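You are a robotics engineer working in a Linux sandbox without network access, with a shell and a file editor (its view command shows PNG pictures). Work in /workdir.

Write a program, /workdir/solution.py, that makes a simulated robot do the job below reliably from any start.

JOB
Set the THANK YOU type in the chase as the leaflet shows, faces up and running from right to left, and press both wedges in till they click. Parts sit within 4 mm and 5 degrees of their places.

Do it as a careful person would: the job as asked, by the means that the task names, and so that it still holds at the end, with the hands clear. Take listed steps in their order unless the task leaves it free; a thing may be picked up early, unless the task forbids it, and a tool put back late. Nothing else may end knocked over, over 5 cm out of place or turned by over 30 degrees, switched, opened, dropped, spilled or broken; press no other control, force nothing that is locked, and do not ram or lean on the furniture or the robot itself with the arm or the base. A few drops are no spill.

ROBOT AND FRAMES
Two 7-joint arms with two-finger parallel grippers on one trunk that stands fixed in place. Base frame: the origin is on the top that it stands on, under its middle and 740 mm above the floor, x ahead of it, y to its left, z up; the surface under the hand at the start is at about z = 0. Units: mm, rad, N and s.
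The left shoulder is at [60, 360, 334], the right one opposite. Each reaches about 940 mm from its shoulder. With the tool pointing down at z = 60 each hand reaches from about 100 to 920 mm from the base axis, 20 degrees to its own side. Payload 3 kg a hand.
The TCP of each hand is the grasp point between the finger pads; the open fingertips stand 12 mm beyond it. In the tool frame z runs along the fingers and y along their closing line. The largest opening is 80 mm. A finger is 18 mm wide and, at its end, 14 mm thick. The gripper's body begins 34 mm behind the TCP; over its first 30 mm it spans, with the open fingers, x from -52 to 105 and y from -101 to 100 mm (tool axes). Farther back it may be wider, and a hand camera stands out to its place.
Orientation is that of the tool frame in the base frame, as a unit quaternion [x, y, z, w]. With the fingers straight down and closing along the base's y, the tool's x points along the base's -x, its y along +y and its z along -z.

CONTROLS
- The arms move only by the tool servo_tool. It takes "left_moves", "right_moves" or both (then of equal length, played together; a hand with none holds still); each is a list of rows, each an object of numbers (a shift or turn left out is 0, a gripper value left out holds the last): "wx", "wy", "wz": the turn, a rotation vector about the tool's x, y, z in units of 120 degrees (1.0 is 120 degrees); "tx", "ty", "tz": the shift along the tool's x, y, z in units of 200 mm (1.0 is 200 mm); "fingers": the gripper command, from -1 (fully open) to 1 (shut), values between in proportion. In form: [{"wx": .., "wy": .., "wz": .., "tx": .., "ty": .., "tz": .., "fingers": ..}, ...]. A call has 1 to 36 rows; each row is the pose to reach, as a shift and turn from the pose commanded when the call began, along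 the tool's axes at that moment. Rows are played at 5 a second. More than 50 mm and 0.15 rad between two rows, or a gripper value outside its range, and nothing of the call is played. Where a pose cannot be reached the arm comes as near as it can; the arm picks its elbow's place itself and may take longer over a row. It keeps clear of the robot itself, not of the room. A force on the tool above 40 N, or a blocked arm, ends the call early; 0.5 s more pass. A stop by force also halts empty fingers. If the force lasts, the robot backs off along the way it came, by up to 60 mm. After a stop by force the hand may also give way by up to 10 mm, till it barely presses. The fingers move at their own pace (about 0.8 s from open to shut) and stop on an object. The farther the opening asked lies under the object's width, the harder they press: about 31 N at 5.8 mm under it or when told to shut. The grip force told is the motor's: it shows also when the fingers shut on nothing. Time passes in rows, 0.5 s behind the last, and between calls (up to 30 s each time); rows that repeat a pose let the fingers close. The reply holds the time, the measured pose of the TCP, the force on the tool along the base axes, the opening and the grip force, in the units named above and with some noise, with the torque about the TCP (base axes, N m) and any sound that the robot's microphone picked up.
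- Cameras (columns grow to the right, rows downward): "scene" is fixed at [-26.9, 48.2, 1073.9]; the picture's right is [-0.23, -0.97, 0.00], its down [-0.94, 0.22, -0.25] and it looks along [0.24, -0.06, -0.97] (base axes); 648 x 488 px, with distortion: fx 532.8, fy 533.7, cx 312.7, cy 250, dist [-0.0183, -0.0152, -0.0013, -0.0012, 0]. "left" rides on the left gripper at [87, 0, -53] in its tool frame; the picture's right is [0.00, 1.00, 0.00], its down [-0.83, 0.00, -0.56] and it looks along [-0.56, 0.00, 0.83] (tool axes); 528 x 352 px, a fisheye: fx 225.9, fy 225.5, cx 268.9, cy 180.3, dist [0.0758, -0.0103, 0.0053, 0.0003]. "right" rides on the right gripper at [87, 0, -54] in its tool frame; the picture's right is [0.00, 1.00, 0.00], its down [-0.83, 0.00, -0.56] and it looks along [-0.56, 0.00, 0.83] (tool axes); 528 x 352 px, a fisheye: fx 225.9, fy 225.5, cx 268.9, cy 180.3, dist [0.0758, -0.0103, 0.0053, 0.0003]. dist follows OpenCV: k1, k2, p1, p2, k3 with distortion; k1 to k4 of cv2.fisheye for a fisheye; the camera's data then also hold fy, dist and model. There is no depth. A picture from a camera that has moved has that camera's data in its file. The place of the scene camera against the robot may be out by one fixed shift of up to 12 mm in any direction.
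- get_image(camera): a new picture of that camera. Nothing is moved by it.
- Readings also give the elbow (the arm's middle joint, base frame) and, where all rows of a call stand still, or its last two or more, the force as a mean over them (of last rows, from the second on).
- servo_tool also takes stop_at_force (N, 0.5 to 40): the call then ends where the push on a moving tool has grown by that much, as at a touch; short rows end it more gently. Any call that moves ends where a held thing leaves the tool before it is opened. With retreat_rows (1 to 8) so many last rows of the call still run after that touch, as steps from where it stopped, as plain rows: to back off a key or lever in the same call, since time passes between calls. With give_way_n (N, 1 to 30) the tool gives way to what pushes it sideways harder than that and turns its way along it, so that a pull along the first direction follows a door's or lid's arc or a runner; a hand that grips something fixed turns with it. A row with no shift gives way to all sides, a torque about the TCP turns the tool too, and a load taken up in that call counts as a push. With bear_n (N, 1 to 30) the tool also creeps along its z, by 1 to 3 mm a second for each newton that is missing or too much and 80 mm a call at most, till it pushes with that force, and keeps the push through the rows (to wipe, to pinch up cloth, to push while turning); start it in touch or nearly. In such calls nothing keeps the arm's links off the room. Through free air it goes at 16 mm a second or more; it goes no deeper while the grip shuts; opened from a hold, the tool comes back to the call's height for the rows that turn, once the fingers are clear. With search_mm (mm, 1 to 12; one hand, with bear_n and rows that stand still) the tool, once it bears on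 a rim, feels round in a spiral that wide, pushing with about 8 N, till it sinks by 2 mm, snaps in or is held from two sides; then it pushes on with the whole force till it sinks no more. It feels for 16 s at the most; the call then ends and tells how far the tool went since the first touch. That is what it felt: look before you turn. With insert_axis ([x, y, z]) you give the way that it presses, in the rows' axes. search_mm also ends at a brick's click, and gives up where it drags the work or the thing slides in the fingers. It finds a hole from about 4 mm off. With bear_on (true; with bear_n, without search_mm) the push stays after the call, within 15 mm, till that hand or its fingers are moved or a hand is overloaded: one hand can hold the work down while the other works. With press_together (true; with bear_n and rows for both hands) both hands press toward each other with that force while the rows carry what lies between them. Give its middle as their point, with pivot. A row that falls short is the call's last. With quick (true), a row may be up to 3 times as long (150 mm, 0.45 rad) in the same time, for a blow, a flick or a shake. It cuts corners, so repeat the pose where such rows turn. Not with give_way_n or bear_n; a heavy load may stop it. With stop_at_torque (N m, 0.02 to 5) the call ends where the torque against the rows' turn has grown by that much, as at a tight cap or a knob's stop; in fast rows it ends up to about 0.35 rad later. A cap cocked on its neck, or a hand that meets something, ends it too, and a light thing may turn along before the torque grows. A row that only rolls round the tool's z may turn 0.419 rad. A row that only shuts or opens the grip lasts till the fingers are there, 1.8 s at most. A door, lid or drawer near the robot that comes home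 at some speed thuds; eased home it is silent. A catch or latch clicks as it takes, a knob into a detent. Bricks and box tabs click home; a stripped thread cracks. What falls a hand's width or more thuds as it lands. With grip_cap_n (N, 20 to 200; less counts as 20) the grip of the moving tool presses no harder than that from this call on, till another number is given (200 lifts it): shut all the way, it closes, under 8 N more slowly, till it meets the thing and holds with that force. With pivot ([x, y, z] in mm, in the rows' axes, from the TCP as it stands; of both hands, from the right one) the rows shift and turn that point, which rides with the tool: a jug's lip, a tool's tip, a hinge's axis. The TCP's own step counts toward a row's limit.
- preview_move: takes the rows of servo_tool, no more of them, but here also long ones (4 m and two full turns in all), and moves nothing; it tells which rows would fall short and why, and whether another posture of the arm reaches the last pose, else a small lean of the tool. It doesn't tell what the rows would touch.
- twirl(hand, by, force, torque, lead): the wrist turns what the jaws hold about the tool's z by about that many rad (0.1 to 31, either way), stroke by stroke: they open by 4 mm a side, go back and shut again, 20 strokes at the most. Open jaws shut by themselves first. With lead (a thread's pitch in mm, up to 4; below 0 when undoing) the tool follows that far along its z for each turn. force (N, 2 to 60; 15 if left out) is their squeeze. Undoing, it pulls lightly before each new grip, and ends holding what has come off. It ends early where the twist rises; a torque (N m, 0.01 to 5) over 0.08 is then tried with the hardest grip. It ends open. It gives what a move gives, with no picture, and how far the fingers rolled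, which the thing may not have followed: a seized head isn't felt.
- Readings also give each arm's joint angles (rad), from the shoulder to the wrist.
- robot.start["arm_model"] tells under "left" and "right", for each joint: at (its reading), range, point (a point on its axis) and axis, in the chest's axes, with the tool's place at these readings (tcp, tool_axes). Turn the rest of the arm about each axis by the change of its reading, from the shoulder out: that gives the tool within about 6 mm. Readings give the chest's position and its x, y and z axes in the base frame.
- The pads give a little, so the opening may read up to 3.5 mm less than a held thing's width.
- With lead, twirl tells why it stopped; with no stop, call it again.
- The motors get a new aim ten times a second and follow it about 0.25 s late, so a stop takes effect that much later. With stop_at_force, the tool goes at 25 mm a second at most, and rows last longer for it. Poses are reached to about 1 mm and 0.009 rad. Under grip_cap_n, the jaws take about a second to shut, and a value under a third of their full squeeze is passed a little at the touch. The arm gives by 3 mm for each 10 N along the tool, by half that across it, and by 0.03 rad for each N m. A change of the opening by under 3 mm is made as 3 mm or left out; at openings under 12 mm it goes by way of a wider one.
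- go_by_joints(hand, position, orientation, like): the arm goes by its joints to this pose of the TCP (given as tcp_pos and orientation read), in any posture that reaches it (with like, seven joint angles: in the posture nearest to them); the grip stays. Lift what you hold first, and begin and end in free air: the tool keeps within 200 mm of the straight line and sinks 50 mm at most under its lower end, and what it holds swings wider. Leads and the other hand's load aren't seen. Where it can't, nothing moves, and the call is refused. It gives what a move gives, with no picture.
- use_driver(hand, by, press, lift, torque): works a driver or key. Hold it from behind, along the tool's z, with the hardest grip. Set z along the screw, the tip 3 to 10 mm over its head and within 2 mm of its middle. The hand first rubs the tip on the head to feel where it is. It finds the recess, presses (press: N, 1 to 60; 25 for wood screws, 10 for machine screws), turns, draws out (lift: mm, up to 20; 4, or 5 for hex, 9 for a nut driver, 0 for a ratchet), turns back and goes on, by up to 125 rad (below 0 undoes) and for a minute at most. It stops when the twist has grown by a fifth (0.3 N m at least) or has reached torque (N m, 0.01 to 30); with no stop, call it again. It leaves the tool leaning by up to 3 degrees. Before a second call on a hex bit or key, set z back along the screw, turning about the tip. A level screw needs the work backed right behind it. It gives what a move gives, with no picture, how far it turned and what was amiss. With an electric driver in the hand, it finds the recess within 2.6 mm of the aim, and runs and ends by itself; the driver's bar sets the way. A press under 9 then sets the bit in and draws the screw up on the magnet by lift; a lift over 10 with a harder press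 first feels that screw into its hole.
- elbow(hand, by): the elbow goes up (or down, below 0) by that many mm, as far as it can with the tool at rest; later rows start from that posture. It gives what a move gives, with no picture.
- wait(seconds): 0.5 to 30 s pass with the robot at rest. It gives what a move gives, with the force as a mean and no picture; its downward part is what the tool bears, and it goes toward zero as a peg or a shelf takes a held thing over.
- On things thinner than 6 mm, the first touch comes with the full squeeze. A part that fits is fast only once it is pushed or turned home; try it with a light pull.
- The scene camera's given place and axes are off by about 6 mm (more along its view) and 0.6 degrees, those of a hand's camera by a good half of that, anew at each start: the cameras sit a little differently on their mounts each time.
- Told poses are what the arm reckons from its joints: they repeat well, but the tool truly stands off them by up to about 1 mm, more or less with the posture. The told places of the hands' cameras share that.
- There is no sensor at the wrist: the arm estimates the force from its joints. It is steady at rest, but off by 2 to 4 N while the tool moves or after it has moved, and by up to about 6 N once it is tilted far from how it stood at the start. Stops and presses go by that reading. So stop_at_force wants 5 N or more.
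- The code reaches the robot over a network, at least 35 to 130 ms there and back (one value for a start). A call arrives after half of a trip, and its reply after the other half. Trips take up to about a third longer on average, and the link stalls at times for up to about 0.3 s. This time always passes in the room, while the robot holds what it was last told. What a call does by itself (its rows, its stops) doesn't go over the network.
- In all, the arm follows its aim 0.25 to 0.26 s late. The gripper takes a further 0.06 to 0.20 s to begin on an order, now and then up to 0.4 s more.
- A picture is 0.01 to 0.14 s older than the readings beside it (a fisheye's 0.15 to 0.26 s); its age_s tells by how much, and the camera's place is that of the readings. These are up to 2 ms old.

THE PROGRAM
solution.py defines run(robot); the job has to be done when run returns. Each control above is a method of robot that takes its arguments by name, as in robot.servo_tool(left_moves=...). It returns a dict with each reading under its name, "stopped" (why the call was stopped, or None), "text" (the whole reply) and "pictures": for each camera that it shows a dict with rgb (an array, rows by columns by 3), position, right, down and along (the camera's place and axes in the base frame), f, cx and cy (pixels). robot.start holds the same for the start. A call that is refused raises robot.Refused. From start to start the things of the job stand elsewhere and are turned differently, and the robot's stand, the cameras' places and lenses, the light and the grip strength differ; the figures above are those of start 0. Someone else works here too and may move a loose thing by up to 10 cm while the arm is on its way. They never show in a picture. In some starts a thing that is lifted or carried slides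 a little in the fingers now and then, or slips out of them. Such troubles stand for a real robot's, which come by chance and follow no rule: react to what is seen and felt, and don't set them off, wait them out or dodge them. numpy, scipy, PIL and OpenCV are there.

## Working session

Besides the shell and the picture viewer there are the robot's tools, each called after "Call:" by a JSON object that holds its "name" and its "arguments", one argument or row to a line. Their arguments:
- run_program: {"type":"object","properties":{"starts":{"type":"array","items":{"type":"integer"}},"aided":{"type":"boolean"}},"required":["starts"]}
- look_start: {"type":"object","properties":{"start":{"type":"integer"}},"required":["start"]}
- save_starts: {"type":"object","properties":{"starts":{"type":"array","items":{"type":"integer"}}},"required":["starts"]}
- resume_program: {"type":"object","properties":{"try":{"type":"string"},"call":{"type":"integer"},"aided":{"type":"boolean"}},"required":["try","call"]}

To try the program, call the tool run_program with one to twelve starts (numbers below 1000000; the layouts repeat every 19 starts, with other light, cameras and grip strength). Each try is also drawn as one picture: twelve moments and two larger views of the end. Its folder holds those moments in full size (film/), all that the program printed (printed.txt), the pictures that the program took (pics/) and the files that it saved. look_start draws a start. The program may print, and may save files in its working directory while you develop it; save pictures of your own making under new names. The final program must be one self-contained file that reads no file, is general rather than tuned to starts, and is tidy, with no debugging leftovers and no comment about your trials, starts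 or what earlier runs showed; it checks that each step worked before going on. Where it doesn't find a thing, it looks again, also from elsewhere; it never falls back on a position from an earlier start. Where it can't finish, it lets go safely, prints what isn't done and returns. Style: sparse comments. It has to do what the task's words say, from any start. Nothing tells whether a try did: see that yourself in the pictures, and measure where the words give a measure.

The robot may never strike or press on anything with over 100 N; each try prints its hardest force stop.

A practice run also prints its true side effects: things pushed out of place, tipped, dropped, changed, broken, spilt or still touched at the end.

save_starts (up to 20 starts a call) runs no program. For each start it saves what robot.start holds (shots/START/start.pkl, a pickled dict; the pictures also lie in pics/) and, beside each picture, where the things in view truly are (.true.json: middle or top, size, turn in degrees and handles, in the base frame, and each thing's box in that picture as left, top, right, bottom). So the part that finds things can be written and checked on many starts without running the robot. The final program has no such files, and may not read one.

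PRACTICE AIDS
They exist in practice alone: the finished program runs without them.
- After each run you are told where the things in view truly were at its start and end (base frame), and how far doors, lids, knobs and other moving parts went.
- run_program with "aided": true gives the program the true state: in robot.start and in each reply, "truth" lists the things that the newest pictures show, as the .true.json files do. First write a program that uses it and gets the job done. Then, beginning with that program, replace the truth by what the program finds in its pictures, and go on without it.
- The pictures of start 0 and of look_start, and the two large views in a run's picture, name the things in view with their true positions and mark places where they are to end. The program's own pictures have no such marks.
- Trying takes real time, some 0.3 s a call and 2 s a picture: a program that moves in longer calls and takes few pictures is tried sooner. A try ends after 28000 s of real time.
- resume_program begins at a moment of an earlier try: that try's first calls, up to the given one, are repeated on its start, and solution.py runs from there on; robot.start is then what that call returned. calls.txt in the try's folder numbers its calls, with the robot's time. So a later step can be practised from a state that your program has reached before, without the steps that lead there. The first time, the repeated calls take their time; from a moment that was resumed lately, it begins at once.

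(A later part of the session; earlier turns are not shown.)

Call:
{"name": "run_program", "arguments": {
  "starts": [32,33,17,18,3,4,5,7,9,16,12,25],
  "aided": true
}}

```text
start 32: the program ran to its end; ended at 946 s after 480 calls; force stops 0; side effects: none; picture: runs/025_start32/film.png
truly, at the start (base frame, mm): letter t block middle [448.0, 242.0, 20.0], turned -142.0 degrees; letter h block middle [418.0, 158.0, 20.0], turned -107.0 degrees; letter a block middle [424.0, 402.0, 20.0], turned -17.0 degrees; letter n block middle [485.0, 295.0, 16.0], turned 99.0 degrees; letter k block middle [174.0, 395.0, 12.0], turned 165.0 degrees; spacer bar middle [406.0, -356.0, 16.0], turned -65.0 degrees; heart ornament middle [345.0, 240.0, 20.0], turned -90.0 degrees; letter y block middle [421.0, 306.0, 20.0], turned -90.0 degrees; letter o block middle [344.0, 174.0, 20.0], turned -90.0 degrees; letter u block middle [170.0, 191.0, 12.0], turned 111.0 degrees; flower ornament middle [171.0, 291.0, 12.0], turned -2.0 degrees; spacer bar middle [270.0, -384.0, 14.0], turned 20.0 degrees; locking wedge middle [261.0, -195.0, 16.0], turned 1.0 degrees; locking wedge middle [241.0, -264.0, 12.0], turned 7.0 degrees; type leaflet middle [611.0, -92.0, 133.0], turned -91.0 degrees; type board middle [345.0, 272.0, 4.0], turned -90.0 degrees
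truly, at the end (base frame, mm): letter t block middle [387.0, -84.0, 19.0], turned -90.0 degrees; letter h block middle [387.0, -53.0, 19.0], turned 90.0 degrees; letter a block middle [387.0, -21.0, 19.0], turned -90.0 degrees; letter n block middle [387.0, 10.0, 19.0], turned -90.0 degrees; letter k block middle [387.0, 41.0, 19.0], turned -90.0 degrees; spacer bar middle [358.0, -20.0, 15.0], turned -90.0 degrees; heart ornament middle [329.0, -79.0, 19.0], turned -90.0 degrees; letter y block middle [329.0, -46.0, 19.0], turned -90.0 degrees; letter o block middle [329.0, -18.0, 19.0], turned -90.0 degrees; letter u block middle [329.0, 8.0, 19.0], turned -90.0 degrees; flower ornament middle [329.0, 40.0, 19.0], turned 90.0 degrees; spacer bar middle [299.0, -20.0, 15.0], turned 90.0 degrees; locking wedge middle [281.0, -62.0, 24.0], turned 91.0 degrees; locking wedge middle [281.0, 22.0, 24.0], turned -89.0 degrees
[122] end: seated 14 clicked 2 time 946 cpu 128

start 33: the program crashed; ended at 1975 s after 806 calls; force stops 0; side effects: none; picture: runs/025_start33/film.png
truly, at the start (base frame, mm): letter t block middle [300.0, 144.0, 20.0], turned -90.0 degrees; letter h block middle [224.0, 12.0, 20.0], turned -90.0 degrees; letter a block middle [369.0, 232.0, 20.0], turned 58.0 degrees; letter n block middle [434.0, 195.0, 16.0], turned -170.0 degrees; letter k block middle [131.0, 122.0, 12.0], turned -94.0 degrees; spacer bar middle [327.0, -527.0, 15.0], turned -64.0 degrees; heart ornament middle [300.0, 78.0, 20.0], turned -90.0 degrees; letter y block middle [396.0, 129.0, 20.0], turned -86.0 degrees; letter o block middle [417.0, 23.0, 20.0], turned -52.0 degrees; letter u block middle [126.0, 24.0, 12.0], turned -144.0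 degrees; flower ornament middle [133.0, 183.0, 12.0], turned 85.0 degrees; spacer bar middle [244.0, -502.0, 16.0], turned -96.0 degrees; locking wedge middle [223.0, -355.0, 16.0], turned 56.0 degrees; locking wedge middle [190.0, -410.0, 12.0], turned -53.0 degrees; type leaflet middle [560.0, -170.0, 133.0], turned -90.0 degrees; type chase middle [290.0, -170.0, 10.0], turned -90.0 degrees
truly, at the end (base frame, mm): letter t block middle [337.0, -234.0, 19.0], turned -90.0 degrees; letter h block middle [337.0, -203.0, 19.0], turned -90.0 degrees; letter a block middle [337.0, -171.0, 19.0], turned -90.0 degrees; letter n block middle [337.0, -140.0, 19.0], turned -90.0 degrees; letter k block middle [337.0, -109.0, 19.0], turned -90.0 degrees; spacer bar middle [249.0, -169.0, 15.0], turned 91.0 degrees; heart ornament middle [279.0, -229.0, 19.0], turned -90.0 degrees; letter y block middle [279.0, -196.0, 19.0], turned -90.0 degrees; letter o block middle [279.0, -168.0, 19.0], turned -90.0 degrees; letter u block middle [279.0, -142.0, 19.0], turned -90.0 degrees; flower ornament middle [279.0, -111.0, 19.0], turned -90.0 degrees; spacer bar middle [308.0, -170.0, 15.0], turned 90.0 degrees; locking wedge middle [231.0, -212.0, 24.0], turned 91.0 degrees; locking wedge middle [119.0, -195.0, 8.0], turned -15.0 degrees; type chase middle [290.0, -170.0, 10.0], turned -90.0 degrees; type board middle [300.0, 110.0, 4.0], turned -90.0 degrees
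[61] Setback: stopped (left hand): the held thing left the tool; the commanded pose is now the measured one
[67] no look from there: no free way for the right arm
[70] Setback: the bar is not where it was
[73] no look from there: no free way for the right arm
[175] Setback: the wedge slipped out
[181] no look from there: no free way for the right arm
[211] end: seated 13 clicked 1 time 1974 cpu 1290
Traceback (most recent call last):
  File "solution.py", line 1605, in run
    job.run()
    ~~~~~~~^^
  File "solution.py", line 1575, in run
    if setbacks > 12 or not self.step():
                            ~~~~~~~~~^^
  File "solution.py", line 1562, in step
    self.advance(min(set(range(len(SLOTS))) - self.seated))
    ~~~~~~~~~~~~^^^^^^^^^^^^^^^^^^^^^^^^^^^^^^^^^^^^^^^^^^^
  File "solution.py", line 1491, in advance
    part = self.inspect(min(strays, key=lambda p: p.pose.p @ (1, -0.2, -3))) if strays else self.fetch(SLOTS[index][0])
                                                                                            ~~~~~~~~~~^^^^^^^^^^^^^^^^^
  File "solution.py", line 1186, in fetch
    part = self.inspect(part)
  File "solution.py", line 1163, in inspect
    return self.look_round(part.pose.p)
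           ~~~~~~~~~~~~~~~^^^^^^^^^^^^^
  File "solution.py", line 1110, in look_round
    views = self.look_from([(self.nearer_arm(y), pointing_down((x + dx, y + dy, 170), 0, 24))
  File "solution.py", line 1060, in look_from
    views.append(self.look())
                 ~~~~~~~~~^^
  File "solution.py", line 1048, in look
    record(self, view, reply)  # DEBUG
    ~~~~~~^^^^^^^^^^^^^^^^^^^
  File "solution.py", line 1621, in record
    if len(LOG) > 210: raise SystemError('too long')
                       ^^^^^^^^^^^^^^^^^^^^^^^^^^^^^
SystemError: too long

start 17: the program ran to its end; ended at 1090 s after 396 calls; force stops 0; side effects: none; picture: runs/025_start17/film.png
truly, at the start (base frame, mm): letter t block middle [354.0, 261.0, 20.0], turned -91.0 degrees; letter h block middle [476.0, 122.0, 19.0], turned 22.0 degrees; letter a block middle [455.0, 351.0, 20.0], turned -139.0 degrees; letter n block middle [464.0, 211.0, 20.0], turned -93.0 degrees; letter k block middle [174.0, 275.0, 12.0], turned 119.0 degrees; spacer bar middle [406.0, -289.0, 16.0], turned -99.0 degrees; heart ornament middle [353.0, 195.0, 20.0], turned -91.0 degrees; letter y block middle [449.0, 266.0, 20.0], turned -39.0 degrees; letter o block middle [410.0, 72.0, 16.0], turned 20.0 degrees; letter u block middle [182.0, 183.0, 12.0], turned -116.0 degrees; flower ornament middle [277.0, 196.0, 20.0], turned -91.0 degrees; spacer bar middle [355.0, -320.0, 16.0], turned -90.0 degrees; locking wedge middle [280.0, -227.0, 16.0], turned 68.0 degrees; locking wedge middle [297.0, -278.0, 16.0], turned -152.0 degrees; type leaflet middle [610.0, -70.0, 133.0], turned -90.0 degrees; type board middle [353.0, 227.0, 4.0], turned -91.0 degrees
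truly, at the end (base frame, mm): letter t block middle [387.0, -134.0, 19.0], turned -90.0 degrees; letter h block middle [387.0, -103.0, 19.0], turned 90.0 degrees; letter a block middle [387.0, -71.0, 19.0], turned -90.0 degrees; letter n block middle [387.0, -40.0, 19.0], turned -90.0 degrees; letter k block middle [387.0, -8.0, 19.0], turned -90.0 degrees; spacer bar middle [358.0, -68.0, 21.0], turned 90.0 degrees; heart ornament middle [328.0, -129.0, 19.0], turned -90.0 degrees; letter y block middle [181.0, -166.0, 12.0], turned 90.0 degrees; letter o block middle [410.0, 72.0, 16.0], turned 20.0 degrees; letter u block middle [182.0, 183.0, 12.0], turned -116.0 degrees; flower ornament middle [277.0, 196.0, 20.0], turned -91.0 degrees; spacer bar middle [355.0, -320.0, 16.0], turned -90.0 degrees; locking wedge middle [280.0, -227.0, 16.0], turned 68.0 degrees; locking wedge middle [297.0, -278.0, 16.0], turned -152.0 degrees
[67] Setback: the Y did not go down into its place
[79] Setback: there is no way to take the bar
[85] Setback: there is no way to take the bar
[91] Setback: there is no way to take the bar
[97] Setback: there is no way to take the bar
[103] Setback: there is no way to take the bar
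[109] Setback: there is no way to take the bar
[115] Setback: there is no way to take the bar
[121] Setback: there is no way to take the bar
[127] Setback: there is no way to take the bar
[133] Setback: there is no way to take the bar
[139] Setback: there is no way to take the bar
[145] Setback: there is no way to take the bar
[145] end: seated 6 clicked 0 time 1090 cpu 486

start 18: the program ran to its end; ended at 968 s after 425 calls; force stops 0; side effects: none; picture: runs/025_start18/film.png
truly, at the start (base frame, mm): letter t block middle [376.0, 170.0, 20.0], turned -163.0 degrees; letter h block middle [224.0, 62.0, 20.0], turned -90.0 degrees; letter a block middle [431.0, 241.0, 17.0], turned -66.0 degrees; letter n block middle [401.0, 93.0, 20.0], turned 113.0 degrees; letter k block middle [134.0, 256.0, 12.0], turned 70.0 degrees; spacer bar middle [211.0, -336.0, 16.0], turned 80.0 degrees; heart ornament middle [300.0, 128.0, 20.0], turned -90.0 degrees; letter y block middle [436.0, 166.0, 16.0], turned 126.0 degrees; letter o block middle [340.0, 13.0, 17.0], turned 8.0 degrees; letter u block middle [224.0, 194.0, 20.0], turned -90.0 degrees; flower ornament middle [224.0, 128.0, 20.0], turned -90.0 degrees; spacer bar middle [365.0, -337.0, 16.0], turned 52.0 degrees; locking wedge middle [262.0, -423.0, 16.0], turned -1.0 degrees; locking wedge middle [228.0, -467.0, 16.0], turned 151.0 degrees; type leaflet middle [561.0, -165.0, 133.0], turned -91.0 degrees; type board middle [300.0, 160.0, 4.0], turned -90.0 degrees
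truly, at the end (base frame, mm): letter t block middle [337.0, -184.0, 19.0], turned -90.0 degrees; letter h block middle [337.0, -153.0, 19.0], turned -90.0 degrees; letter a block middle [337.0, -121.0, 19.0], turned -90.0 degrees; letter n block middle [337.0, -90.0, 19.0], turned -90.0 degrees; letter k block middle [337.0, -59.0, 19.0], turned -90.0 degrees; spacer bar middle [211.0, -336.0, 16.0], turned 80.0 degrees; heart ornament middle [279.0, -179.0, 19.0], turned -90.0 degrees; letter y block middle [279.0, -146.0, 19.0], turned -90.0 degrees; letter o block middle [279.0, -118.0, 19.0], turned -90.0 degrees; letter u block middle [278.0, -92.0, 19.0], turned -90.0 degrees; flower ornament middle [279.0, -59.0, 19.0], turned -90.0 degrees; spacer bar middle [308.0, -120.0, 15.0], turned -90.0 degrees; locking wedge middle [262.0, -423.0, 16.0], turned -1.0 degrees; locking wedge middle [228.0, -467.0, 16.0], turned 151.0 degrees; furniture board middle [300.0, -370.0, 4.0], turned -90.0 degrees
[94] Setback: there is no way to take the bar
[96] Setback: no free way for the right arm
[98] Setback: there is no way to take the bar
[100] Setback: no free way for the right arm
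[102] Setback: there is no way to take the bar
[104] Setback: there is no way to take the bar
[106] Setback: there is no way to take the bar
[108] Setback: there is no way to take the bar
[110] Setback: there is no way to take the bar
[112] Setback: there is no way to take the bar
[114] Setback: there is no way to take the bar
[116] Setback: there is no way to take the bar
[118] Setback: there is no way to take the bar
[118] end: seated 11 clicked 0 time 968 cpu 235

start 3: the program ran to its end; ended at 1102 s after 531 calls; force stops 0; side effects: none; picture: runs/025_start3/film.png
truly, at the start (base frame, mm): letter t block middle [350.0, 194.0, 20.0], turned -90.0 degrees; letter h block middle [274.0, 62.0, 20.0], turned -90.0 degrees; letter a block middle [455.0, 291.0, 20.0], turned 131.0 degrees; letter n block middle [434.0, 120.0, 20.0], turned -179.0 degrees; letter k block middle [274.0, 260.0, 20.0], turned -90.0 degrees; spacer bar middle [374.0, -411.0, 16.0], turned 65.0 degrees; heart ornament middle [350.0, 128.0, 20.0], turned -90.0 degrees; letter y block middle [415.0, 209.0, 20.0], turned -122.0 degrees; letter o block middle [350.0, 62.0, 20.0], turned -90.0 degrees; letter u block middle [178.0, 200.0, 12.0], turned -51.0 degrees; flower ornament middle [180.0, 138.0, 12.0], turned -100.0 degrees; spacer bar middle [288.0, -427.0, 16.0], turned -90.0 degrees; locking wedge middle [276.0, -255.0, 13.0], turned 74.0 degrees; locking wedge middle [237.0, -379.0, 12.0], turned 135.0 degrees; type leaflet middle [599.0, -98.0, 133.0], turned -90.0 degrees; type board middle [350.0, 160.0, 4.0], turned -90.0 degrees
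truly, at the end (base frame, mm): letter t block middle [387.0, -184.0, 19.0], turned -90.0 degrees; letter h block middle [387.0, -153.0, 19.0], turned -90.0 degrees; letter a block middle [387.0, -121.0, 19.0], turned -90.0 degrees; letter n block middle [387.0, -90.0, 19.0], turned -90.0 degrees; letter k block middle [387.0, -59.0, 19.0], turned -90.0 degrees; spacer bar middle [358.0, -120.0, 15.0], turned -90.0 degrees; heart ornament middle [329.0, -179.0, 19.0], turned -90.0 degrees; letter y block middle [329.0, -146.0, 19.0], turned -90.0 degrees; letter o block middle [329.0, -118.0, 19.0], turned -90.0 degrees; letter u block middle [329.0, -92.0, 19.0], turned -90.0 degrees; flower ornament middle [329.0, -60.0, 19.0], turned 90.0 degrees; spacer bar middle [300.0, -119.0, 15.0], turned 90.0 degrees; locking wedge middle [282.0, -78.0, 24.0], turned -90.0 degrees; locking wedge middle [281.0, -162.0, 24.0], turned 90.0 degrees; furniture board middle [350.0, -370.0, 4.0], turned -90.0 degrees
[52] Setback: the bar slipped out
[99] Setback: stopped (right hand): the held thing left the tool; the commanded pose is now the measured one
[134] Setback: stopped (left hand): the held thing left the tool; the commanded pose is now the measured one
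[150] end: seated 14 clicked 2 time 1101 cpu 178

start 4: the program ran to its end; ended at 959 s after 479 calls; force stops 0; side effects: none; picture: runs/025_start4/film.png
truly, at the start (base frame, mm): letter t block middle [350.0, 244.0, 20.0], turned -90.0 degrees; letter h block middle [448.0, 111.0, 20.0], turned -151.0 degrees; letter a block middle [467.0, 355.0, 17.0], turned 138.0 degrees; letter n block middle [426.0, 178.0, 20.0], turned -90.0 degrees; letter k block middle [174.0, 123.0, 12.0], turned 62.0 degrees; spacer bar middle [425.0, -333.0, 16.0], turned -101.0 degrees; heart ornament middle [350.0, 178.0, 20.0], turned -90.0 degrees; letter y block middle [441.0, 255.0, 20.0], turned -169.0 degrees; letter o block middle [350.0, 112.0, 20.0], turned -90.0 degrees; letter u block middle [174.0, 208.0, 12.0], turned 92.0 degrees; flower ornament middle [274.0, 178.0, 20.0], turned -90.0 degrees; spacer bar middle [350.0, -383.0, 16.0], turned -98.0 degrees; locking wedge middle [275.0, -224.0, 16.0], turned 59.0 degrees; locking wedge middle [259.0, -310.0, 16.0], turned -156.0 degrees; type leaflet middle [591.0, -157.0, 133.0], turned -88.0 degrees; type chase middle [340.0, -70.0, 10.0], turned -90.0 degrees
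truly, at the end (base frame, mm): letter t block middle [387.0, -134.0, 19.0], turned -90.0 degrees; letter h block middle [387.0, -103.0, 19.0], turned 90.0 degrees; letter a block middle [387.0, -70.0, 19.0], turned -90.0 degrees; letter n block middle [387.0, -40.0, 19.0], turned -90.0 degrees; letter k block middle [387.0, -8.0, 19.0], turned -90.0 degrees; spacer bar middle [358.0, -70.0, 15.0], turned -90.0 degrees; heart ornament middle [329.0, -129.0, 19.0], turned -90.0 degrees; letter y block middle [329.0, -96.0, 19.0], turned -90.0 degrees; letter o block middle [329.0, -68.0, 19.0], turned -90.0 degrees; letter u block middle [329.0, -42.0, 19.0], turned -90.0 degrees; flower ornament middle [329.0, -10.0, 19.0], turned -89.0 degrees; spacer bar middle [300.0, -69.0, 15.0], turned 90.0 degrees; locking wedge middle [282.0, -112.0, 24.0], turned 89.0 degrees; locking wedge middle [282.0, -28.0, 24.0], turned 90.0 degrees
[97] Setback: the fingers met something on the way to the wedge
[104] Setback: stopped (left hand): the held thing left the tool; the commanded pose is now the measured one
[124] end: seated 14 clicked 2 time 958 cpu 133

start 5: the program ran to its end; ended at 919 s after 451 calls; force stops 0; side effects: none; picture: runs/025_start5/film.png
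truly, at the start (base frame, mm): letter t block middle [459.0, 319.0, 12.0], turned -118.0 degrees; letter h block middle [274.0, 62.0, 20.0], turned -90.0 degrees; letter a block middle [426.0, 260.0, 20.0], turned -90.0 degrees; letter n block middle [428.0, 88.0, 20.0], turned 162.0 degrees; letter k block middle [177.0, 229.0, 12.0], turned 105.0 degrees; spacer bar middle [398.0, -355.0, 16.0], turned -83.0 degrees; heart ornament middle [350.0, 128.0, 20.0], turned -90.0 degrees; letter y block middle [451.0, 190.0, 20.0], turned 83.0 degrees; letter o block middle [478.0, 12.0, 15.0], turned 137.0 degrees; letter u block middle [145.0, 76.0, 12.0], turned -55.0 degrees; flower ornament middle [274.0, 128.0, 20.0], turned -90.0 degrees; spacer bar middle [343.0, -362.0, 16.0], turned -83.0 degrees; locking wedge middle [275.0, -279.0, 16.0], turned -162.0 degrees; locking wedge middle [278.0, -389.0, 16.0], turned -59.0 degrees; type leaflet middle [614.0, -130.0, 133.0], turned -90.0 degrees; type board middle [350.0, 160.0, 4.0], turned -90.0 degrees
truly, at the end (base frame, mm): letter t block middle [387.0, -184.0, 19.0], turned -90.0 degrees; letter h block middle [387.0, -153.0, 19.0], turned -90.0 degrees; letter a block middle [387.0, -120.0, 19.0], turned -90.0 degrees; letter n block middle [387.0, -90.0, 19.0], turned -90.0 degrees; letter k block middle [387.0, -59.0, 19.0], turned -90.0 degrees; spacer bar middle [358.0, -119.0, 15.0], turned -90.0 degrees; heart ornament middle [328.0, -179.0, 19.0], turned -90.0 degrees; letter y block middle [328.0, -146.0, 19.0], turned -90.0 degrees; letter o block middle [329.0, -118.0, 19.0], turned 90.0 degrees; letter u block middle [329.0, -92.0, 19.0], turned -90.0 degrees; flower ornament middle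 [329.0, -60.0, 19.0], turned -90.0 degrees; spacer bar middle [299.0, -120.0, 15.0], turned -91.0 degrees; locking wedge middle [281.0, -162.0, 24.0], turned 90.0 degrees; locking wedge middle [281.0, -78.0, 24.0], turned 90.0 degrees; furniture board middle [338.0, -362.0, 4.0], turned -83.0 degrees
[118] end: seated 14 clicked 2 time 919 cpu 146

start 7: the program ran to its end; ended at 775 s after 398 calls; force stops 0; side effects: none; picture: runs/025_start7/film.png
truly, at the start (base frame, mm): letter t block middle [467.0, 249.0, 20.0], turned -159.0 degrees; letter h block middle [274.0, 112.0, 20.0], turned -90.0 degrees; letter a block middle [426.0, 310.0, 20.0], turned -90.0 degrees; letter n block middle [481.0, 186.0, 17.0], turned 85.0 degrees; letter k block middle [270.0, 397.0, 12.0], turned -113.0 degrees; spacer bar middle [436.0, -281.0, 16.0], turned -131.0 degrees; heart ornament middle [415.0, 192.0, 20.0], turned 84.0 degrees; letter y block middle [486.0, 354.0, 16.0], turned 104.0 degrees; letter o block middle [350.0, 112.0, 20.0], turned -90.0 degrees; letter u block middle [185.0, 158.0, 12.0], turned -34.0 degrees; flower ornament middle [274.0, 178.0, 20.0], turned -90.0 degrees; spacer bar middle [368.0, -417.0, 16.0], turned 162.0 degrees; locking wedge middle [297.0, -239.0, 16.0], turned -168.0 degrees; locking wedge middle [317.0, -353.0, 16.0], turned 76.0 degrees; type leaflet middle [610.0, -70.0, 133.0], turned -90.0 degrees; type board middle [350.0, 210.0, 4.0], turned -90.0 degrees
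truly, at the end (base frame, mm): letter t block middle [387.0, -134.0, 19.0], turned -90.0 degrees; letter h block middle [387.0, -103.0, 19.0], turned -90.0 degrees; letter a block middle [387.0, -71.0, 19.0], turned -90.0 degrees; letter n block middle [387.0, -40.0, 19.0], turned -90.0 degrees; letter k block middle [387.0, -9.0, 19.0], turned -90.0 degrees; spacer bar middle [358.0, -70.0, 15.0], turned 90.0 degrees; heart ornament middle [329.0, -129.0, 19.0], turned -90.0 degrees; letter y block middle [329.0, -96.0, 19.0], turned -90.0 degrees; letter o block middle [329.0, -68.0, 19.0], turned -90.0 degrees; letter u block middle [329.0, -42.0, 19.0], turned -90.0 degrees; flower ornament middle [329.0, -11.0, 19.0], turned -90.0 degrees; spacer bar middle [300.0, -69.0, 15.0], turned 90.0 degrees; locking wedge middle [281.0, -112.0, 24.0], turned 90.0 degrees; locking wedge middle [281.0, -28.0, 24.0], turned 89.0 degrees
[106] end: seated 14 clicked 2 time 774 cpu 93

start 9: the program ran to its end; ended at 1283 s after 614 calls; force stops 0; side effects: none; picture: runs/025_start9/film.png
truly, at the start (base frame, mm): letter t block middle [352.0, 188.0, 20.0], turned -87.0 degrees; letter h block middle [283.0, 52.0, 20.0], turned -87.0 degrees; letter a block middle [416.0, 324.0, 12.0], turned -118.0 degrees; letter n block middle [451.0, 159.0, 20.0], turned -121.0 degrees; letter k block middle [273.0, 250.0, 20.0], turned -87.0 degrees; spacer bar middle [441.0, -318.0, 15.0], turned 81.0 degrees; heart ornament middle [355.0, 122.0, 20.0], turned -87.0 degrees; letter y block middle [412.0, 260.0, 20.0], turned -66.0 degrees; letter o block middle [460.0, 14.0, 17.0], turned 36.0 degrees; letter u block middle [294.0, 358.0, 12.0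], turned -127.0 degrees; flower ornament middle [178.0, 173.0, 12.0], turned -53.0 degrees; spacer bar middle [353.0, -361.0, 16.0], turned -84.0 degrees; locking wedge middle [256.0, -363.0, 16.0], turned 112.0 degrees; locking wedge middle [296.0, -489.0, 12.0], turned 177.0 degrees; type leaflet middle [616.0, -110.0, 133.0], turned -90.0 degrees; type chase middle [340.0, -120.0, 10.0], turned -90.0 degrees
truly, at the end (base frame, mm): letter t block middle [387.0, -184.0, 19.0], turned -90.0 degrees; letter h block middle [387.0, -153.0, 19.0], turned -90.0 degrees; letter a block middle [387.0, -121.0, 19.0], turned -90.0 degrees; letter n block middle [387.0, -90.0, 19.0], turned -90.0 degrees; letter k block middle [387.0, -59.0, 19.0], turned -90.0 degrees; spacer bar middle [358.0, -120.0, 15.0], turned -90.0 degrees; heart ornament middle [329.0, -179.0, 19.0], turned -90.0 degrees; letter y block middle [329.0, -146.0, 19.0], turned -90.0 degrees; letter o block middle [329.0, -118.0, 19.0], turned -90.0 degrees; letter u block middle [329.0, -92.0, 19.0], turned -90.0 degrees; flower ornament middle [329.0, -60.0, 19.0], turned 90.0 degrees; spacer bar middle [299.0, -120.0, 15.0], turned -90.0 degrees; locking wedge middle [281.0, -162.0, 24.0], turned 90.0 degrees; locking wedge middle [281.0, -78.0, 24.0], turned -89.0 degrees; furniture board middle [348.0, -362.0, 4.0], turned -84.0 degrees
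[47] Setback: stopped (right hand): the held thing left the tool; the commanded pose is now the measured one
[82] Setback: stopped (left hand): the held thing left the tool; the commanded pose is now the measured one
[93] Setback: stopped (left hand): the held thing left the tool; the commanded pose is now the measured one
[163] end: seated 14 clicked 2 time 1283 cpu 221

start 16: the program ran to its end; ended at 890 s after 449 calls; force stops 0; side effects: none; picture: runs/025_start16/film.png
truly, at the start (base frame, mm): letter t block middle [456.0, 70.0, 20.0], turned -112.0 degrees; letter h block middle [274.0, 12.0, 20.0], turned -90.0 degrees; letter a block middle [451.0, 228.0, 20.0], turned 80.0 degrees; letter n block middle [486.0, 152.0, 16.0], turned -102.0 degrees; letter k block middle [274.0, 210.0, 20.0], turned -90.0 degrees; spacer bar middle [418.0, -455.0, 16.0], turned -68.0 degrees; heart ornament middle [350.0, 78.0, 20.0], turned -90.0 degrees; letter y block middle [418.0, 124.0, 20.0], turned -93.0 degrees; letter o block middle [419.0, -20.0, 20.0], turned 60.0 degrees; letter u block middle [221.0, 277.0, 12.0], turned 85.0 degrees; flower ornament middle [175.0, 156.0, 12.0], turned -110.0 degrees; spacer bar middle [280.0, -529.0, 15.0], turned 151.0 degrees; locking wedge middle [292.0, -319.0, 16.0], turned 87.0 degrees; locking wedge middle [261.0, -431.0, 16.0], turned -94.0 degrees; type leaflet middle [591.0, -184.0, 133.0], turned -90.0 degrees; type chase middle [340.0, -170.0, 10.0], turned -90.0 degrees
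truly, at the end (base frame, mm): letter t block middle [387.0, -235.0, 19.0], turned -90.0 degrees; letter h block middle [387.0, -204.0, 19.0], turned -90.0 degrees; letter a block middle [387.0, -171.0, 19.0], turned -90.0 degrees; letter n block middle [387.0, -140.0, 19.0], turned -90.0 degrees; letter k block middle [387.0, -109.0, 19.0], turned -90.0 degrees; spacer bar middle [358.0, -170.0, 15.0], turned -90.0 degrees; heart ornament middle [329.0, -229.0, 19.0], turned -90.0 degrees; letter y block middle [329.0, -196.0, 19.0], turned -90.0 degrees; letter o block middle [329.0, -168.0, 19.0], turned 90.0 degrees; letter u block middle [329.0, -142.0, 19.0], turned -90.0 degrees; flower ornament middle [329.0, -110.0, 19.0], turned 90.0 degrees; spacer bar middle [300.0, -170.0, 15.0], turned -90.0 degrees; locking wedge middle [281.0, -212.0, 24.0], turned 90.0 degrees; locking wedge middle [281.0, -128.0, 24.0], turned 90.0 degrees; furniture board middle [334.0, -420.0, 4.0], turned -92.0 degrees
[118] end: seated 14 clicked 2 time 890 cpu 100

start 12: the program ran to its end; ended at 874 s after 425 calls; force stops 0; side effects: none; picture: runs/025_start12/film.png
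truly, at the start (base frame, mm): letter t block middle [483.0, 54.0, 16.0], turned 179.0 degrees; letter h block middle [440.0, -4.0, 20.0], turned -145.0 degrees; letter a block middle [485.0, 227.0, 16.0], turned 144.0 degrees; letter n block middle [426.0, 78.0, 20.0], turned -90.0 degrees; letter k block middle [172.0, 187.0, 12.0], turned 66.0 degrees; spacer bar middle [395.0, -522.0, 15.0], turned -80.0 degrees; heart ornament middle [350.0, 78.0, 20.0], turned -90.0 degrees; letter y block middle [405.0, 204.0, 20.0], turned -7.0 degrees; letter o block middle [350.0, 12.0, 20.0], turned -90.0 degrees; letter u block middle [274.0, 144.0, 20.0], turned -90.0 degrees; flower ornament middle [171.0, 110.0, 12.0], turned -111.0 degrees; spacer bar middle [470.0, -460.0, 9.0], turned 86.0 degrees; locking wedge middle [260.0, -354.0, 16.0], turned 43.0 degrees; locking wedge middle [281.0, -428.0, 16.0], turned 175.0 degrees; type leaflet middle [607.0, -183.0, 133.0], turned -90.0 degrees; furniture board middle [350.0, -414.0, 4.0], turned -90.0 degrees
truly, at the end (base frame, mm): letter t block middle [387.0, -234.0, 19.0], turned -90.0 degrees; letter h block middle [387.0, -203.0, 19.0], turned 90.0 degrees; letter a block middle [387.0, -171.0, 19.0], turned -90.0 degrees; letter n block middle [387.0, -140.0, 19.0], turned -90.0 degrees; letter k block middle [387.0, -109.0, 19.0], turned -90.0 degrees; spacer bar middle [299.0, -170.0, 15.0], turned -90.0 degrees; heart ornament middle [329.0, -229.0, 19.0], turned -90.0 degrees; letter y block middle [329.0, -196.0, 19.0], turned -90.0 degrees; letter o block middle [329.0, -168.0, 19.0], turned -90.0 degrees; letter u block middle [329.0, -142.0, 19.0], turned -90.0 degrees; flower ornament middle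 [329.0, -111.0, 19.0], turned 90.0 degrees; spacer bar middle [358.0, -170.0, 15.0], turned 90.0 degrees; locking wedge middle [281.0, -212.0, 24.0], turned -90.0 degrees; locking wedge middle [281.0, -128.0, 24.0], turned 91.0 degrees; furniture board middle [350.0, -414.0, 4.0], turned -90.0 degrees
[114] end: seated 14 clicked 2 time 873 cpu 105

start 25: the program ran to its end; ended at 1022 s after 510 calls; force stops 0; side effects: none; picture: runs/025_start25/film.png
truly, at the start (base frame, mm): letter t block middle [356.0, 236.0, 20.0], turned -92.0 degrees; letter h block middle [276.0, 107.0, 20.0], turned -92.0 degrees; letter a block middle [462.0, 295.0, 20.0], turned -178.0 degrees; letter n block middle [430.0, 168.0, 20.0], turned -92.0 degrees; letter k block middle [196.0, 305.0, 12.0], turned 16.0 degrees; spacer bar middle [417.0, -194.0, 9.0], turned 177.0 degrees; heart ornament middle [354.0, 170.0, 20.0], turned -92.0 degrees; letter y block middle [470.0, 255.0, 20.0], turned 94.0 degrees; letter o block middle [422.0, 109.0, 20.0], turned 46.0 degrees; letter u block middle [280.0, 239.0, 20.0], turned -92.0 degrees; flower ornament middle [186.0, 195.0, 12.0], turned 167.0 degrees; spacer bar middle [351.0, -331.0, 16.0], turned 100.0 degrees; locking wedge middle [241.0, -232.0, 12.0], turned -5.0 degrees; locking wedge middle [262.0, -335.0, 16.0], turned 18.0 degrees; type leaflet middle [613.0, -151.0, 133.0], turned -91.0 degrees; type board middle [355.0, 202.0, 4.0], turned -92.0 degrees
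truly, at the end (base frame, mm): letter t block middle [387.0, -134.0, 19.0], turned -90.0 degrees; letter h block middle [387.0, -103.0, 19.0], turned -90.0 degrees; letter a block middle [387.0, -71.0, 19.0], turned -90.0 degrees; letter n block middle [387.0, -40.0, 19.0], turned -90.0 degrees; letter k block middle [387.0, -8.0, 19.0], turned -90.0 degrees; spacer bar middle [358.0, -70.0, 15.0], turned 90.0 degrees; heart ornament middle [329.0, -129.0, 19.0], turned -90.0 degrees; letter y block middle [329.0, -96.0, 19.0], turned -90.0 degrees; letter o block middle [329.0, -68.0, 19.0], turned -90.0 degrees; letter u block middle [329.0, -41.0, 19.0], turned -90.0 degrees; flower ornament middle [329.0, -10.0, 19.0], turned -90.0 degrees; spacer bar middle [300.0, -70.0, 15.0], turned 90.0 degrees; locking wedge middle [281.0, -112.0, 24.0], turned 91.0 degrees; locking wedge middle [281.0, -28.0, 24.0], turned -90.0 degrees
[48] Setback: the N does not sit in its place
[135] end: seated 14 clicked 2 time 1022 cpu 132
```

```bash
cd /workdir; T(){ grep -v "chase \[" runs/$1/trace.txt | awk -F'[][]' -v a=$2 -v b=$3 '$2>=a && $2<=b' | sed 's/stopped in row.*got/STOP/' | cut -c1-190 | uniq; }; echo == 17; T 025_start17 50 80; echo == 18; T 025_start18 90 101; echo == 25;  T 025_start25 46 58 | grep -v "sits [THA]"; grep FORCE runs/025*/trace.txt | cut -c1-160
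```

```text
== 17
[50]     seen K [ 180.8 -229.    12.6] yaw -134 tilt 0 0.78 0.66 rival 0.36 2 | true letter k block [-0.2 -0.   0.6] yaw -136 tilt 0
[50]     K set 1.7 
[51]       pre-grasp [-0.2  0.  -0. ] 0.75 0.63
[52]       in hand [-0.1  0.4 -0.5  0.  -1.   0. ] 1.00 0.42
[52]       seat [-0.1 -0.3  0.1] None [-3.5 -0.6  1.4]
[53]       sits K [-0.2  1.3  0.6 -0.8 -0.3 -0. ] 0.69 0.57 0.81
[55]     seen bar [ 407.4 -282.3   15.5] yaw 81 tilt 0 0.84 0.73 rival 0.83 2 | true spacer bar [ 1.4  6.7 -0.5] yaw -99 tilt 0
[55]     bar set 0.9 
[56]       pre-grasp [-1.1 -3.5 -0.1] 1.00 0.64
[57]       in hand [ 0.3 -0.  -1.9 -0.  -0.2 -0.2] 0.58 0.43
[57]       seat [-0.5  0.1 -0. ] None [-2.4 -0.2  3.1]
[58]       sits bar [-2.5  0.4  0.9  1.6  0.1  0.2] 0.40 0.46 0.70
[60]     seen heart [352.8 194.9  19.5] yaw -89 tilt 0 0.72 0.77 rival 0.38 2 | true heart ornament [-0.2 -0.1 -0.5] yaw -91 tilt 0
[60]     heart set 0.9 
[61]       pre-grasp [ 0.2 -0.5 -0.3] 0.60 0.80
[62]       in hand [0.3 0.4 1.2 0.  0.3 0.1] 0.95 0.37
[62]       seat [ 0.1 -0.1  1.1] STOP [-1.2 -0.1  4.3]
[63]       sits heart [-0.8  0.4  0.5  0.2  0.1 -1.1] 0.52 0.52 0.70
[65]     seen Y [448.8 265.6  19.5] yaw -37 tilt 0 0.72 0.61 rival 0.69 2 | true letter y block [-0.2 -0.4 -0.5] yaw -39 tilt 0
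[65]     Y set 0.0 
[66]       pre-grasp [ 0.7 -0.2 -0.7] 0.83 0.62
[67]       in hand [-0.  -0.2  1.3  0.  -1.3 -0.1] 1.00 0.36
[67]       seat [-6.8  4.7  3. ] STOP [-1.9  0.6  6.4]
[67] Setback: the Y did not go down into its place
[68]       in hand [-0.4  0.   2.5 -0.   1.2 -0. ] 1.00 0.86
[68]       put down [ 0.3 -0.   1.1] None
[72]       sits T [-0.2 -0.8  0.4 -3.   0.1 -1. ] 0.76 0.45 0.82
[72]       sits H [ 0.   0.2  1.  -1.2 -0.6 -0.6] 0.71 0.44 0.78
[72]       sits A [ 0.1  0.2  1.2 -0.8 -0.2 -0.4] 0.71 0.47 0.84
[72]       sits N [ 0.3  0.3  0.6 -2.7 -0.9 -0.4] 0.51 0.42 0.77
[72]       sits K [-0.   2.1  0.2 -1.1  0.8 -0.2] 0.46 0.42 0.76
[72]       sits bar [ 0.5 -0.9  2.7  1.6 -0.5 -1.2] 0.98 0.62 0.70
[72]       sits heart [-1.1  0.8  1.2 -0.4 -0.6  0.3] 0.78 0.61 0.70
[72]       sits Y [-1.3  0.1 -0.3  0.   0.3 -3.1] -0.17 0.05 0.30
[72]   audit [0, 1, 2, 3, 4, 5, 6] wedge(278,-226) flower(276,196) wedge(296,-277) U(180,183) bar(355,-320) O(410,71) Y(180,-165) bar(356,-43)
[79]     seen bar [353.8 -56.   26.4] yaw 86 tilt 24 0.64 0.30  2 | true spacer bar [-4.2 12.   5.4] yaw 90 tilt 5
[79]     bar set 14.0 
[79] Setback: there is no way to take the bar
== 18
[90]       pre-grasp [ 0.1 -0.1 -0.6] 0.81 0.72
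[91]       in hand [-0.3  0.3  0.1  0.  -0.9  0. ] 0.99 0.35
[91]       seat [-0.2  0.1 -0.3] None [-1.7 -0.4  0. ]
[92]       sits flower [ 0.   0.9 -0.1 -1.2  0.3 -0.1] 0.77 0.59 0.70
[94]     seen bar [ 211.3 -335.4   15.5] yaw 80 tilt 0 0.92 0.85 rival 0.83 2 | true spacer bar [ 0.3  0.6 -0.5] yaw 80 tilt 0
[94]     bar set 9.0 
[94] Setback: there is no way to take the bar
[96]     seen bar [ 211.2 -335.3   15.5] yaw 80 tilt 0 0.91 0.84 rival 0.80 2 | true spacer bar [ 0.2  0.7 -0.5] yaw 80 tilt 0
[96]     bar set 9.0 move
[96] Setback: no free way for the right arm
[98]     seen bar [ 210.3 -335.8   14.8] yaw 80 tilt 1 0.92 0.76 rival 0.76 2 | true spacer bar [-0.7  0.2 -1.2] yaw 80 tilt 0
[98]     bar set 9.0 
[98] Setback: there is no way to take the bar
[100]     seen bar [ 210.9 -335.5   15.1] yaw 80 tilt 1 0.92 0.87 rival 0.83 2 | true spacer bar [-0.1  0.5 -0.9] yaw 80 tilt 0
[100]     bar set 9.0 move
[100] Setback: no free way for the right arm
== 25
[46]       pre-grasp [-0.5 -0.4 -0.2] 0.69 0.58
[47]       in hand [ 0.3 -0.2  1.8  0.1 -0.7 -0.1] 1.00 0.49
[47]       seat [-7.1  5.4  0.7] STOP [-1.1 -0.3  0.9]
[48]       sits N [-7.2  4.5  0.3  0.5 -0.3  0.8] 0.65 0.54 0.79
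[48] Setback: the N does not sit in its place
[52]       sits N [ 1.3  1.   0.2  0.2  0.6 -6. ] -0.00 0.09 -0.08
[52]   audit [0, 1, 2] heart(353,169) wedge(240,-232) wedge(261,-334) flower(186,195) bar(415,-194) bar(349,-331) Y(469,256) O(422,109) U(279,238) K(195,305) N(379,-35) bar(430,-192)
[54]     seen N [379.  -35.2  19.5] yaw -89 tilt 0 0.56 0.50 rival 0.89 2 | true letter n block [-1.  -0.2  0.5] yaw -89 tilt 0
[54]     N set 1.7 
[55]       pre-grasp [0.2 0.7 0.5] 0.66 0.54
[56]       in hand [ 0.2 -0.2 -0.   0.  -1.1 -0.1] 1.00 0.49
[56]       seat [-0.1  0.6  0.6] None [-3.1  1.8  4.1]
[57]       sits N [-0.5 -0.3  0.5 -0.1 -0.3 -0.2] 0.68 0.61 0.82
```

```bash
cd /workdir; T(){ grep -v "chase \[" runs/$1/trace.txt | awk -F'[][]' -v a=$2 -v b=$3 '$2>=a && $2<=b' | sed 's/stopped in row.*got/STOP/' | cut -c1-170 | uniq; }; echo == 33; T 025_start33 58 82 | grep -v sits;  T 025_start33 105 211 | grep -v "sits\|pre-grasp\|in hand"
```

```text
== 33
[60]     seen heart [300.3  78.2  19.5] yaw -88 tilt 0 0.78 0.79  2 | true heart ornament [ 0.3  0.2 -0.5] yaw -90 tilt 0
[60]     heart set 0.2 
[61]       pre-grasp [-0.2 -0.1  0.1] 0.74 0.80
[61] other posture [ 1.   0.3  0.   2.4 -0.   0.4 -0.5] [ 1.2  0.6 -0.   1.9  0.   0.6 -0.3]
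[61] Setback: stopped (left hand): the held thing left the tool; the commanded pose is now the measured one
[67] no look from there: no free way for the right arm
[67]   audit [0, 1, 2, 3, 4, 5] wedge(222,-356) wedge(189,-410) flower(132,184) bar(326,-526) O(416,23) U(126,20) Y(397,128) bar(304,-138) heart(309,-54)
[69]     seen bar [ 300.  -161.    25.6] yaw -87 tilt 80 0.85 0.81 rival 0.63 2 | true spacer bar [-7.   9.  10.6] yaw 90 tilt 0
[69]     bar set 14.0 move
[70]       pre-grasp [ 4.1  8.3 -2.3] 0.79 0.26
[70] Setback: the bar is not where it was
[73] no look from there: no free way for the right arm
[73]   audit [0, 1, 2, 3, 4, 5] wedge(222,-356) wedge(189,-410) flower(132,184) bar(326,-526) O(416,23) U(126,20) Y(397,128) heart(310,-54) bar(301,-163)
[80]     seen heart [311.1 -54.5  20. ] yaw -92 tilt 149 0.94 0.70  2 | true heart ornament [0.1 0.5 0. ] yaw 86 tilt 150
[80]     heart set 14.0 move
[81]       pre-grasp [0.1 0.3 0. ] 0.90 0.71
[82]       in hand [ 0.1  0.   1.2  0.   2.2 -0. ] 1.00 0.57
[82]       put down [0.3 0.  0.2] None
[107]     seen O [416.7  23.1  19.5] yaw -49 tilt 0 0.74 0.62 rival 0.61 2 | true letter o block [-0.3  0.1 -0.5] yaw -52 tilt 0
[107]     O set 1.1 
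[109]       seat [-0.5 -0.1  0. ] None [-1.2  2.2  0.7]
[112]     seen U [125.9  24.4  11.5] yaw -142 tilt 0 0.88 0.69 rival 0.59 2 | true letter u block [-0.1  0.4 -0.5] yaw -144 tilt 0
[112]     U set 3.8 
[112] refused left [-0.7  0.4  1.8  2.8 -0.5  0.5 -1.3] [-0.4  0.6  1.3  2.8 -1.2  0.3 -0.5] [139.6  27.7 126. ] [132.  29.  85.] it found no way there; nothing moved
[112] refused left [-0.7  0.6  1.7  2.9 -0.9  0.5 -0.6] [-0.4  0.6  1.3  2.8 -1.2  0.3 -0.5] [131.9  28.3 135.1] [132.  29.  85.] it found no way there; nothing moved
[114]       seat [ 0.2  0.6 -0.4] None [-2.5  2.1  0.4]
[117]     seen flower [133.2 183.5  11.5] yaw -94 tilt 0 0.86 0.83 rival 0.54 2 | true flower ornament [ 0.2  0.5 -0.5] yaw 85 tilt 0
[117]     flower set 2.4 
[119]       seat [-0.3  0.  -0.3] None [-0.5  0.3  0.6]
[122]     seen bar [ 327.1 -526.5   14. ] yaw -63 tilt 7 1.00 0.79 rival 0.84 2 | true spacer bar [ 0.1  0.5 -1. ] yaw -64 tilt 6
[122]     bar set 5.7 move
[123] other posture [ 0.8 -0.   0.4  2.9 -0.3  0.8 -0.1] [ 1.2 -0.   0.   2.9 -0.3  0.8 -0.1]
[124]       put down [0.2 0.9 1.3] STOP
[126]     seen bar [ 163.2 -201.1    7.5] yaw -89 tilt 0 0.97 0.86 rival 0.46 2 | true spacer bar [ 1.2 -0.1 -0.5] yaw 90 tilt 0
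[126]     bar set 1.6 
[128]       seat [-0.8  0.   0.2] None [-0.6  1.8  0.3]
[131]     seen wedge [ 223.5 -355.3   16. ] yaw -122 tilt 89 0.95 0.81 rival 0.90 2 | true locking wedge [ 0.5 -0.3  0. ] yaw 56 tilt 90
[131]     wedge set 14.0 move
[132] other posture [ 0.   0.   0.3  2.7  0.4  1.1 -1.2] [ 0.4  0.  -0.   2.7  0.4  1.1 -1.2]
[133]       put down [ 1.  -0.2  0.3] STOP
[135]     seen wedge [163.3 -10.   16.6] yaw 90 tilt 0 0.98 0.91 rival 0.82 2 | true locking wedge [-0.7  1.  -0.4] yaw -90 tilt 0
[135]     wedge set 1.1 
[137]       seat [-0.3 -0.1  0.6] None [ 0.9 -0.2  0.5]
[137]       heard snap
[137]       pressed [-0.8 -0.3 -4.2] None [-5.7 15.2 27.3]
[140]     seen wedge [ 189.7 -410.2    9.5] yaw 126 tilt 95 0.98 0.80 rival 0.92 2 | true locking wedge [-0.3 -0.2 -2.5] yaw -53 tilt 95
[140]     wedge set 14.0 move
[142]       put down [ 0.5  0.2 -0.8] None
[144]     seen wedge [  99.7 -169.8    6.6] yaw -178 tilt 89 0.93 0.91 rival 0.85 2 | true locking wedge [ 0.7  0.2 -1.4] yaw 0 tilt 90
[144]     wedge set 14.0 move
[146]       put down [ 0.2  0.4 -0.8] None
[148]     seen wedge [ 131.5 -201.7    6.8] yaw 135 tilt 89 0.95 0.90 rival 0.86 2 | true locking wedge [ 0.5 -0.7 -1.2] yaw -46 tilt 90
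[148]     wedge set 14.0 
[150]     seen wedge [ 132.  -201.8    6.5] yaw 136 tilt 90 0.96 0.88 rival 0.86 2 | true locking wedge [ 1.  -0.8 -1.5] yaw -46 tilt 90
[152]       put down [-0.3  0.3 -0.1] None
[154]     seen wedge [ 130.1 -200.8    8. ] yaw -179 tilt 89 0.92 0.88 rival 0.90 2 | true locking wedge [ 0.1  0.2 -0. ] yaw -1 tilt 90
[154]     wedge set 14.0 move
[156]       put down [ 0.5  0.2 -0.2] None
[158]     seen wedge [ 131.  -202.7    7. ] yaw 136 tilt 90 0.95 0.89 rival 0.84 2 | true locking wedge [ 1.  -0.7 -1. ] yaw -45 tilt 90
[158]     wedge set 14.0 move
[160]       put down [ 0.3  0.1 -0.4] None
[162]     seen wedge [ 130.7 -203.2    6.9] yaw 136 tilt 90 0.95 0.90 rival 0.85 2 | true locking wedge [ 0.7 -1.2 -1.1] yaw -44 tilt 90
[162]     wedge set 14.0 move
[164]       put down [ 0.1  0.  -0.2] None
[166]     seen wedge [  98.4 -201.9    8. ] yaw 135 tilt 89 0.99 0.86 rival 0.98 2 | true locking wedge [0.4 1.1 0. ] yaw -46 tilt 90
[167]     seen wedge [  98.5 -202.     8. ] yaw 135 tilt 90 0.98 0.85 rival 0.96 3 | true locking wedge [0.5 1.  0. ] yaw -46 tilt 90
[168]     seen wedge [  99.9 -203.5    8.1] yaw 135 tilt 89 0.94 0.78 rival 0.96 4 | true locking wedge [ 1.9 -0.5  0.1] yaw -46 tilt 90
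[168]     wedge set 14.0 move
[170]       put down [ 0.6 -0.2  0.3] None
[172]     seen wedge [ 102.8 -205.8    8. ] yaw 135 tilt 89 0.99 0.94 rival 0.99 2 | true locking wedge [ 0.8  0.2 -0. ] yaw -45 tilt 90
[173]     seen wedge [ 103.  -206.3    8. ] yaw 136 tilt 89 0.98 0.93 rival 0.94 3 | true locking wedge [ 1.  -0.3 -0. ] yaw -45 tilt 90
[174]     seen wedge [ 103.6 -207.2    8. ] yaw 136 tilt 90 0.97 0.86 rival 0.95 4 | true locking wedge [ 1.6 -1.2  0. ] yaw -45 tilt 90
[174]     wedge set 14.0 move
[175] Setback: the wedge slipped out
[181] no look from there: no free way for the right arm
[181]   audit [0, 1, 2, 3, 4, 5, 6, 7, 8, 9, 10, 11, 12] wedge(119,-196) wedge(134,-197)
[188]     seen wedge [ 119.1 -196.     8.3] yaw -15 tilt 88 0.92 0.85 rival 0.99 2 | true locking wedge [ 0.1 -1.   0.3] yaw -15 tilt 90
[211] end: seated 13 clicked 1 time 1974 cpu 1290
```

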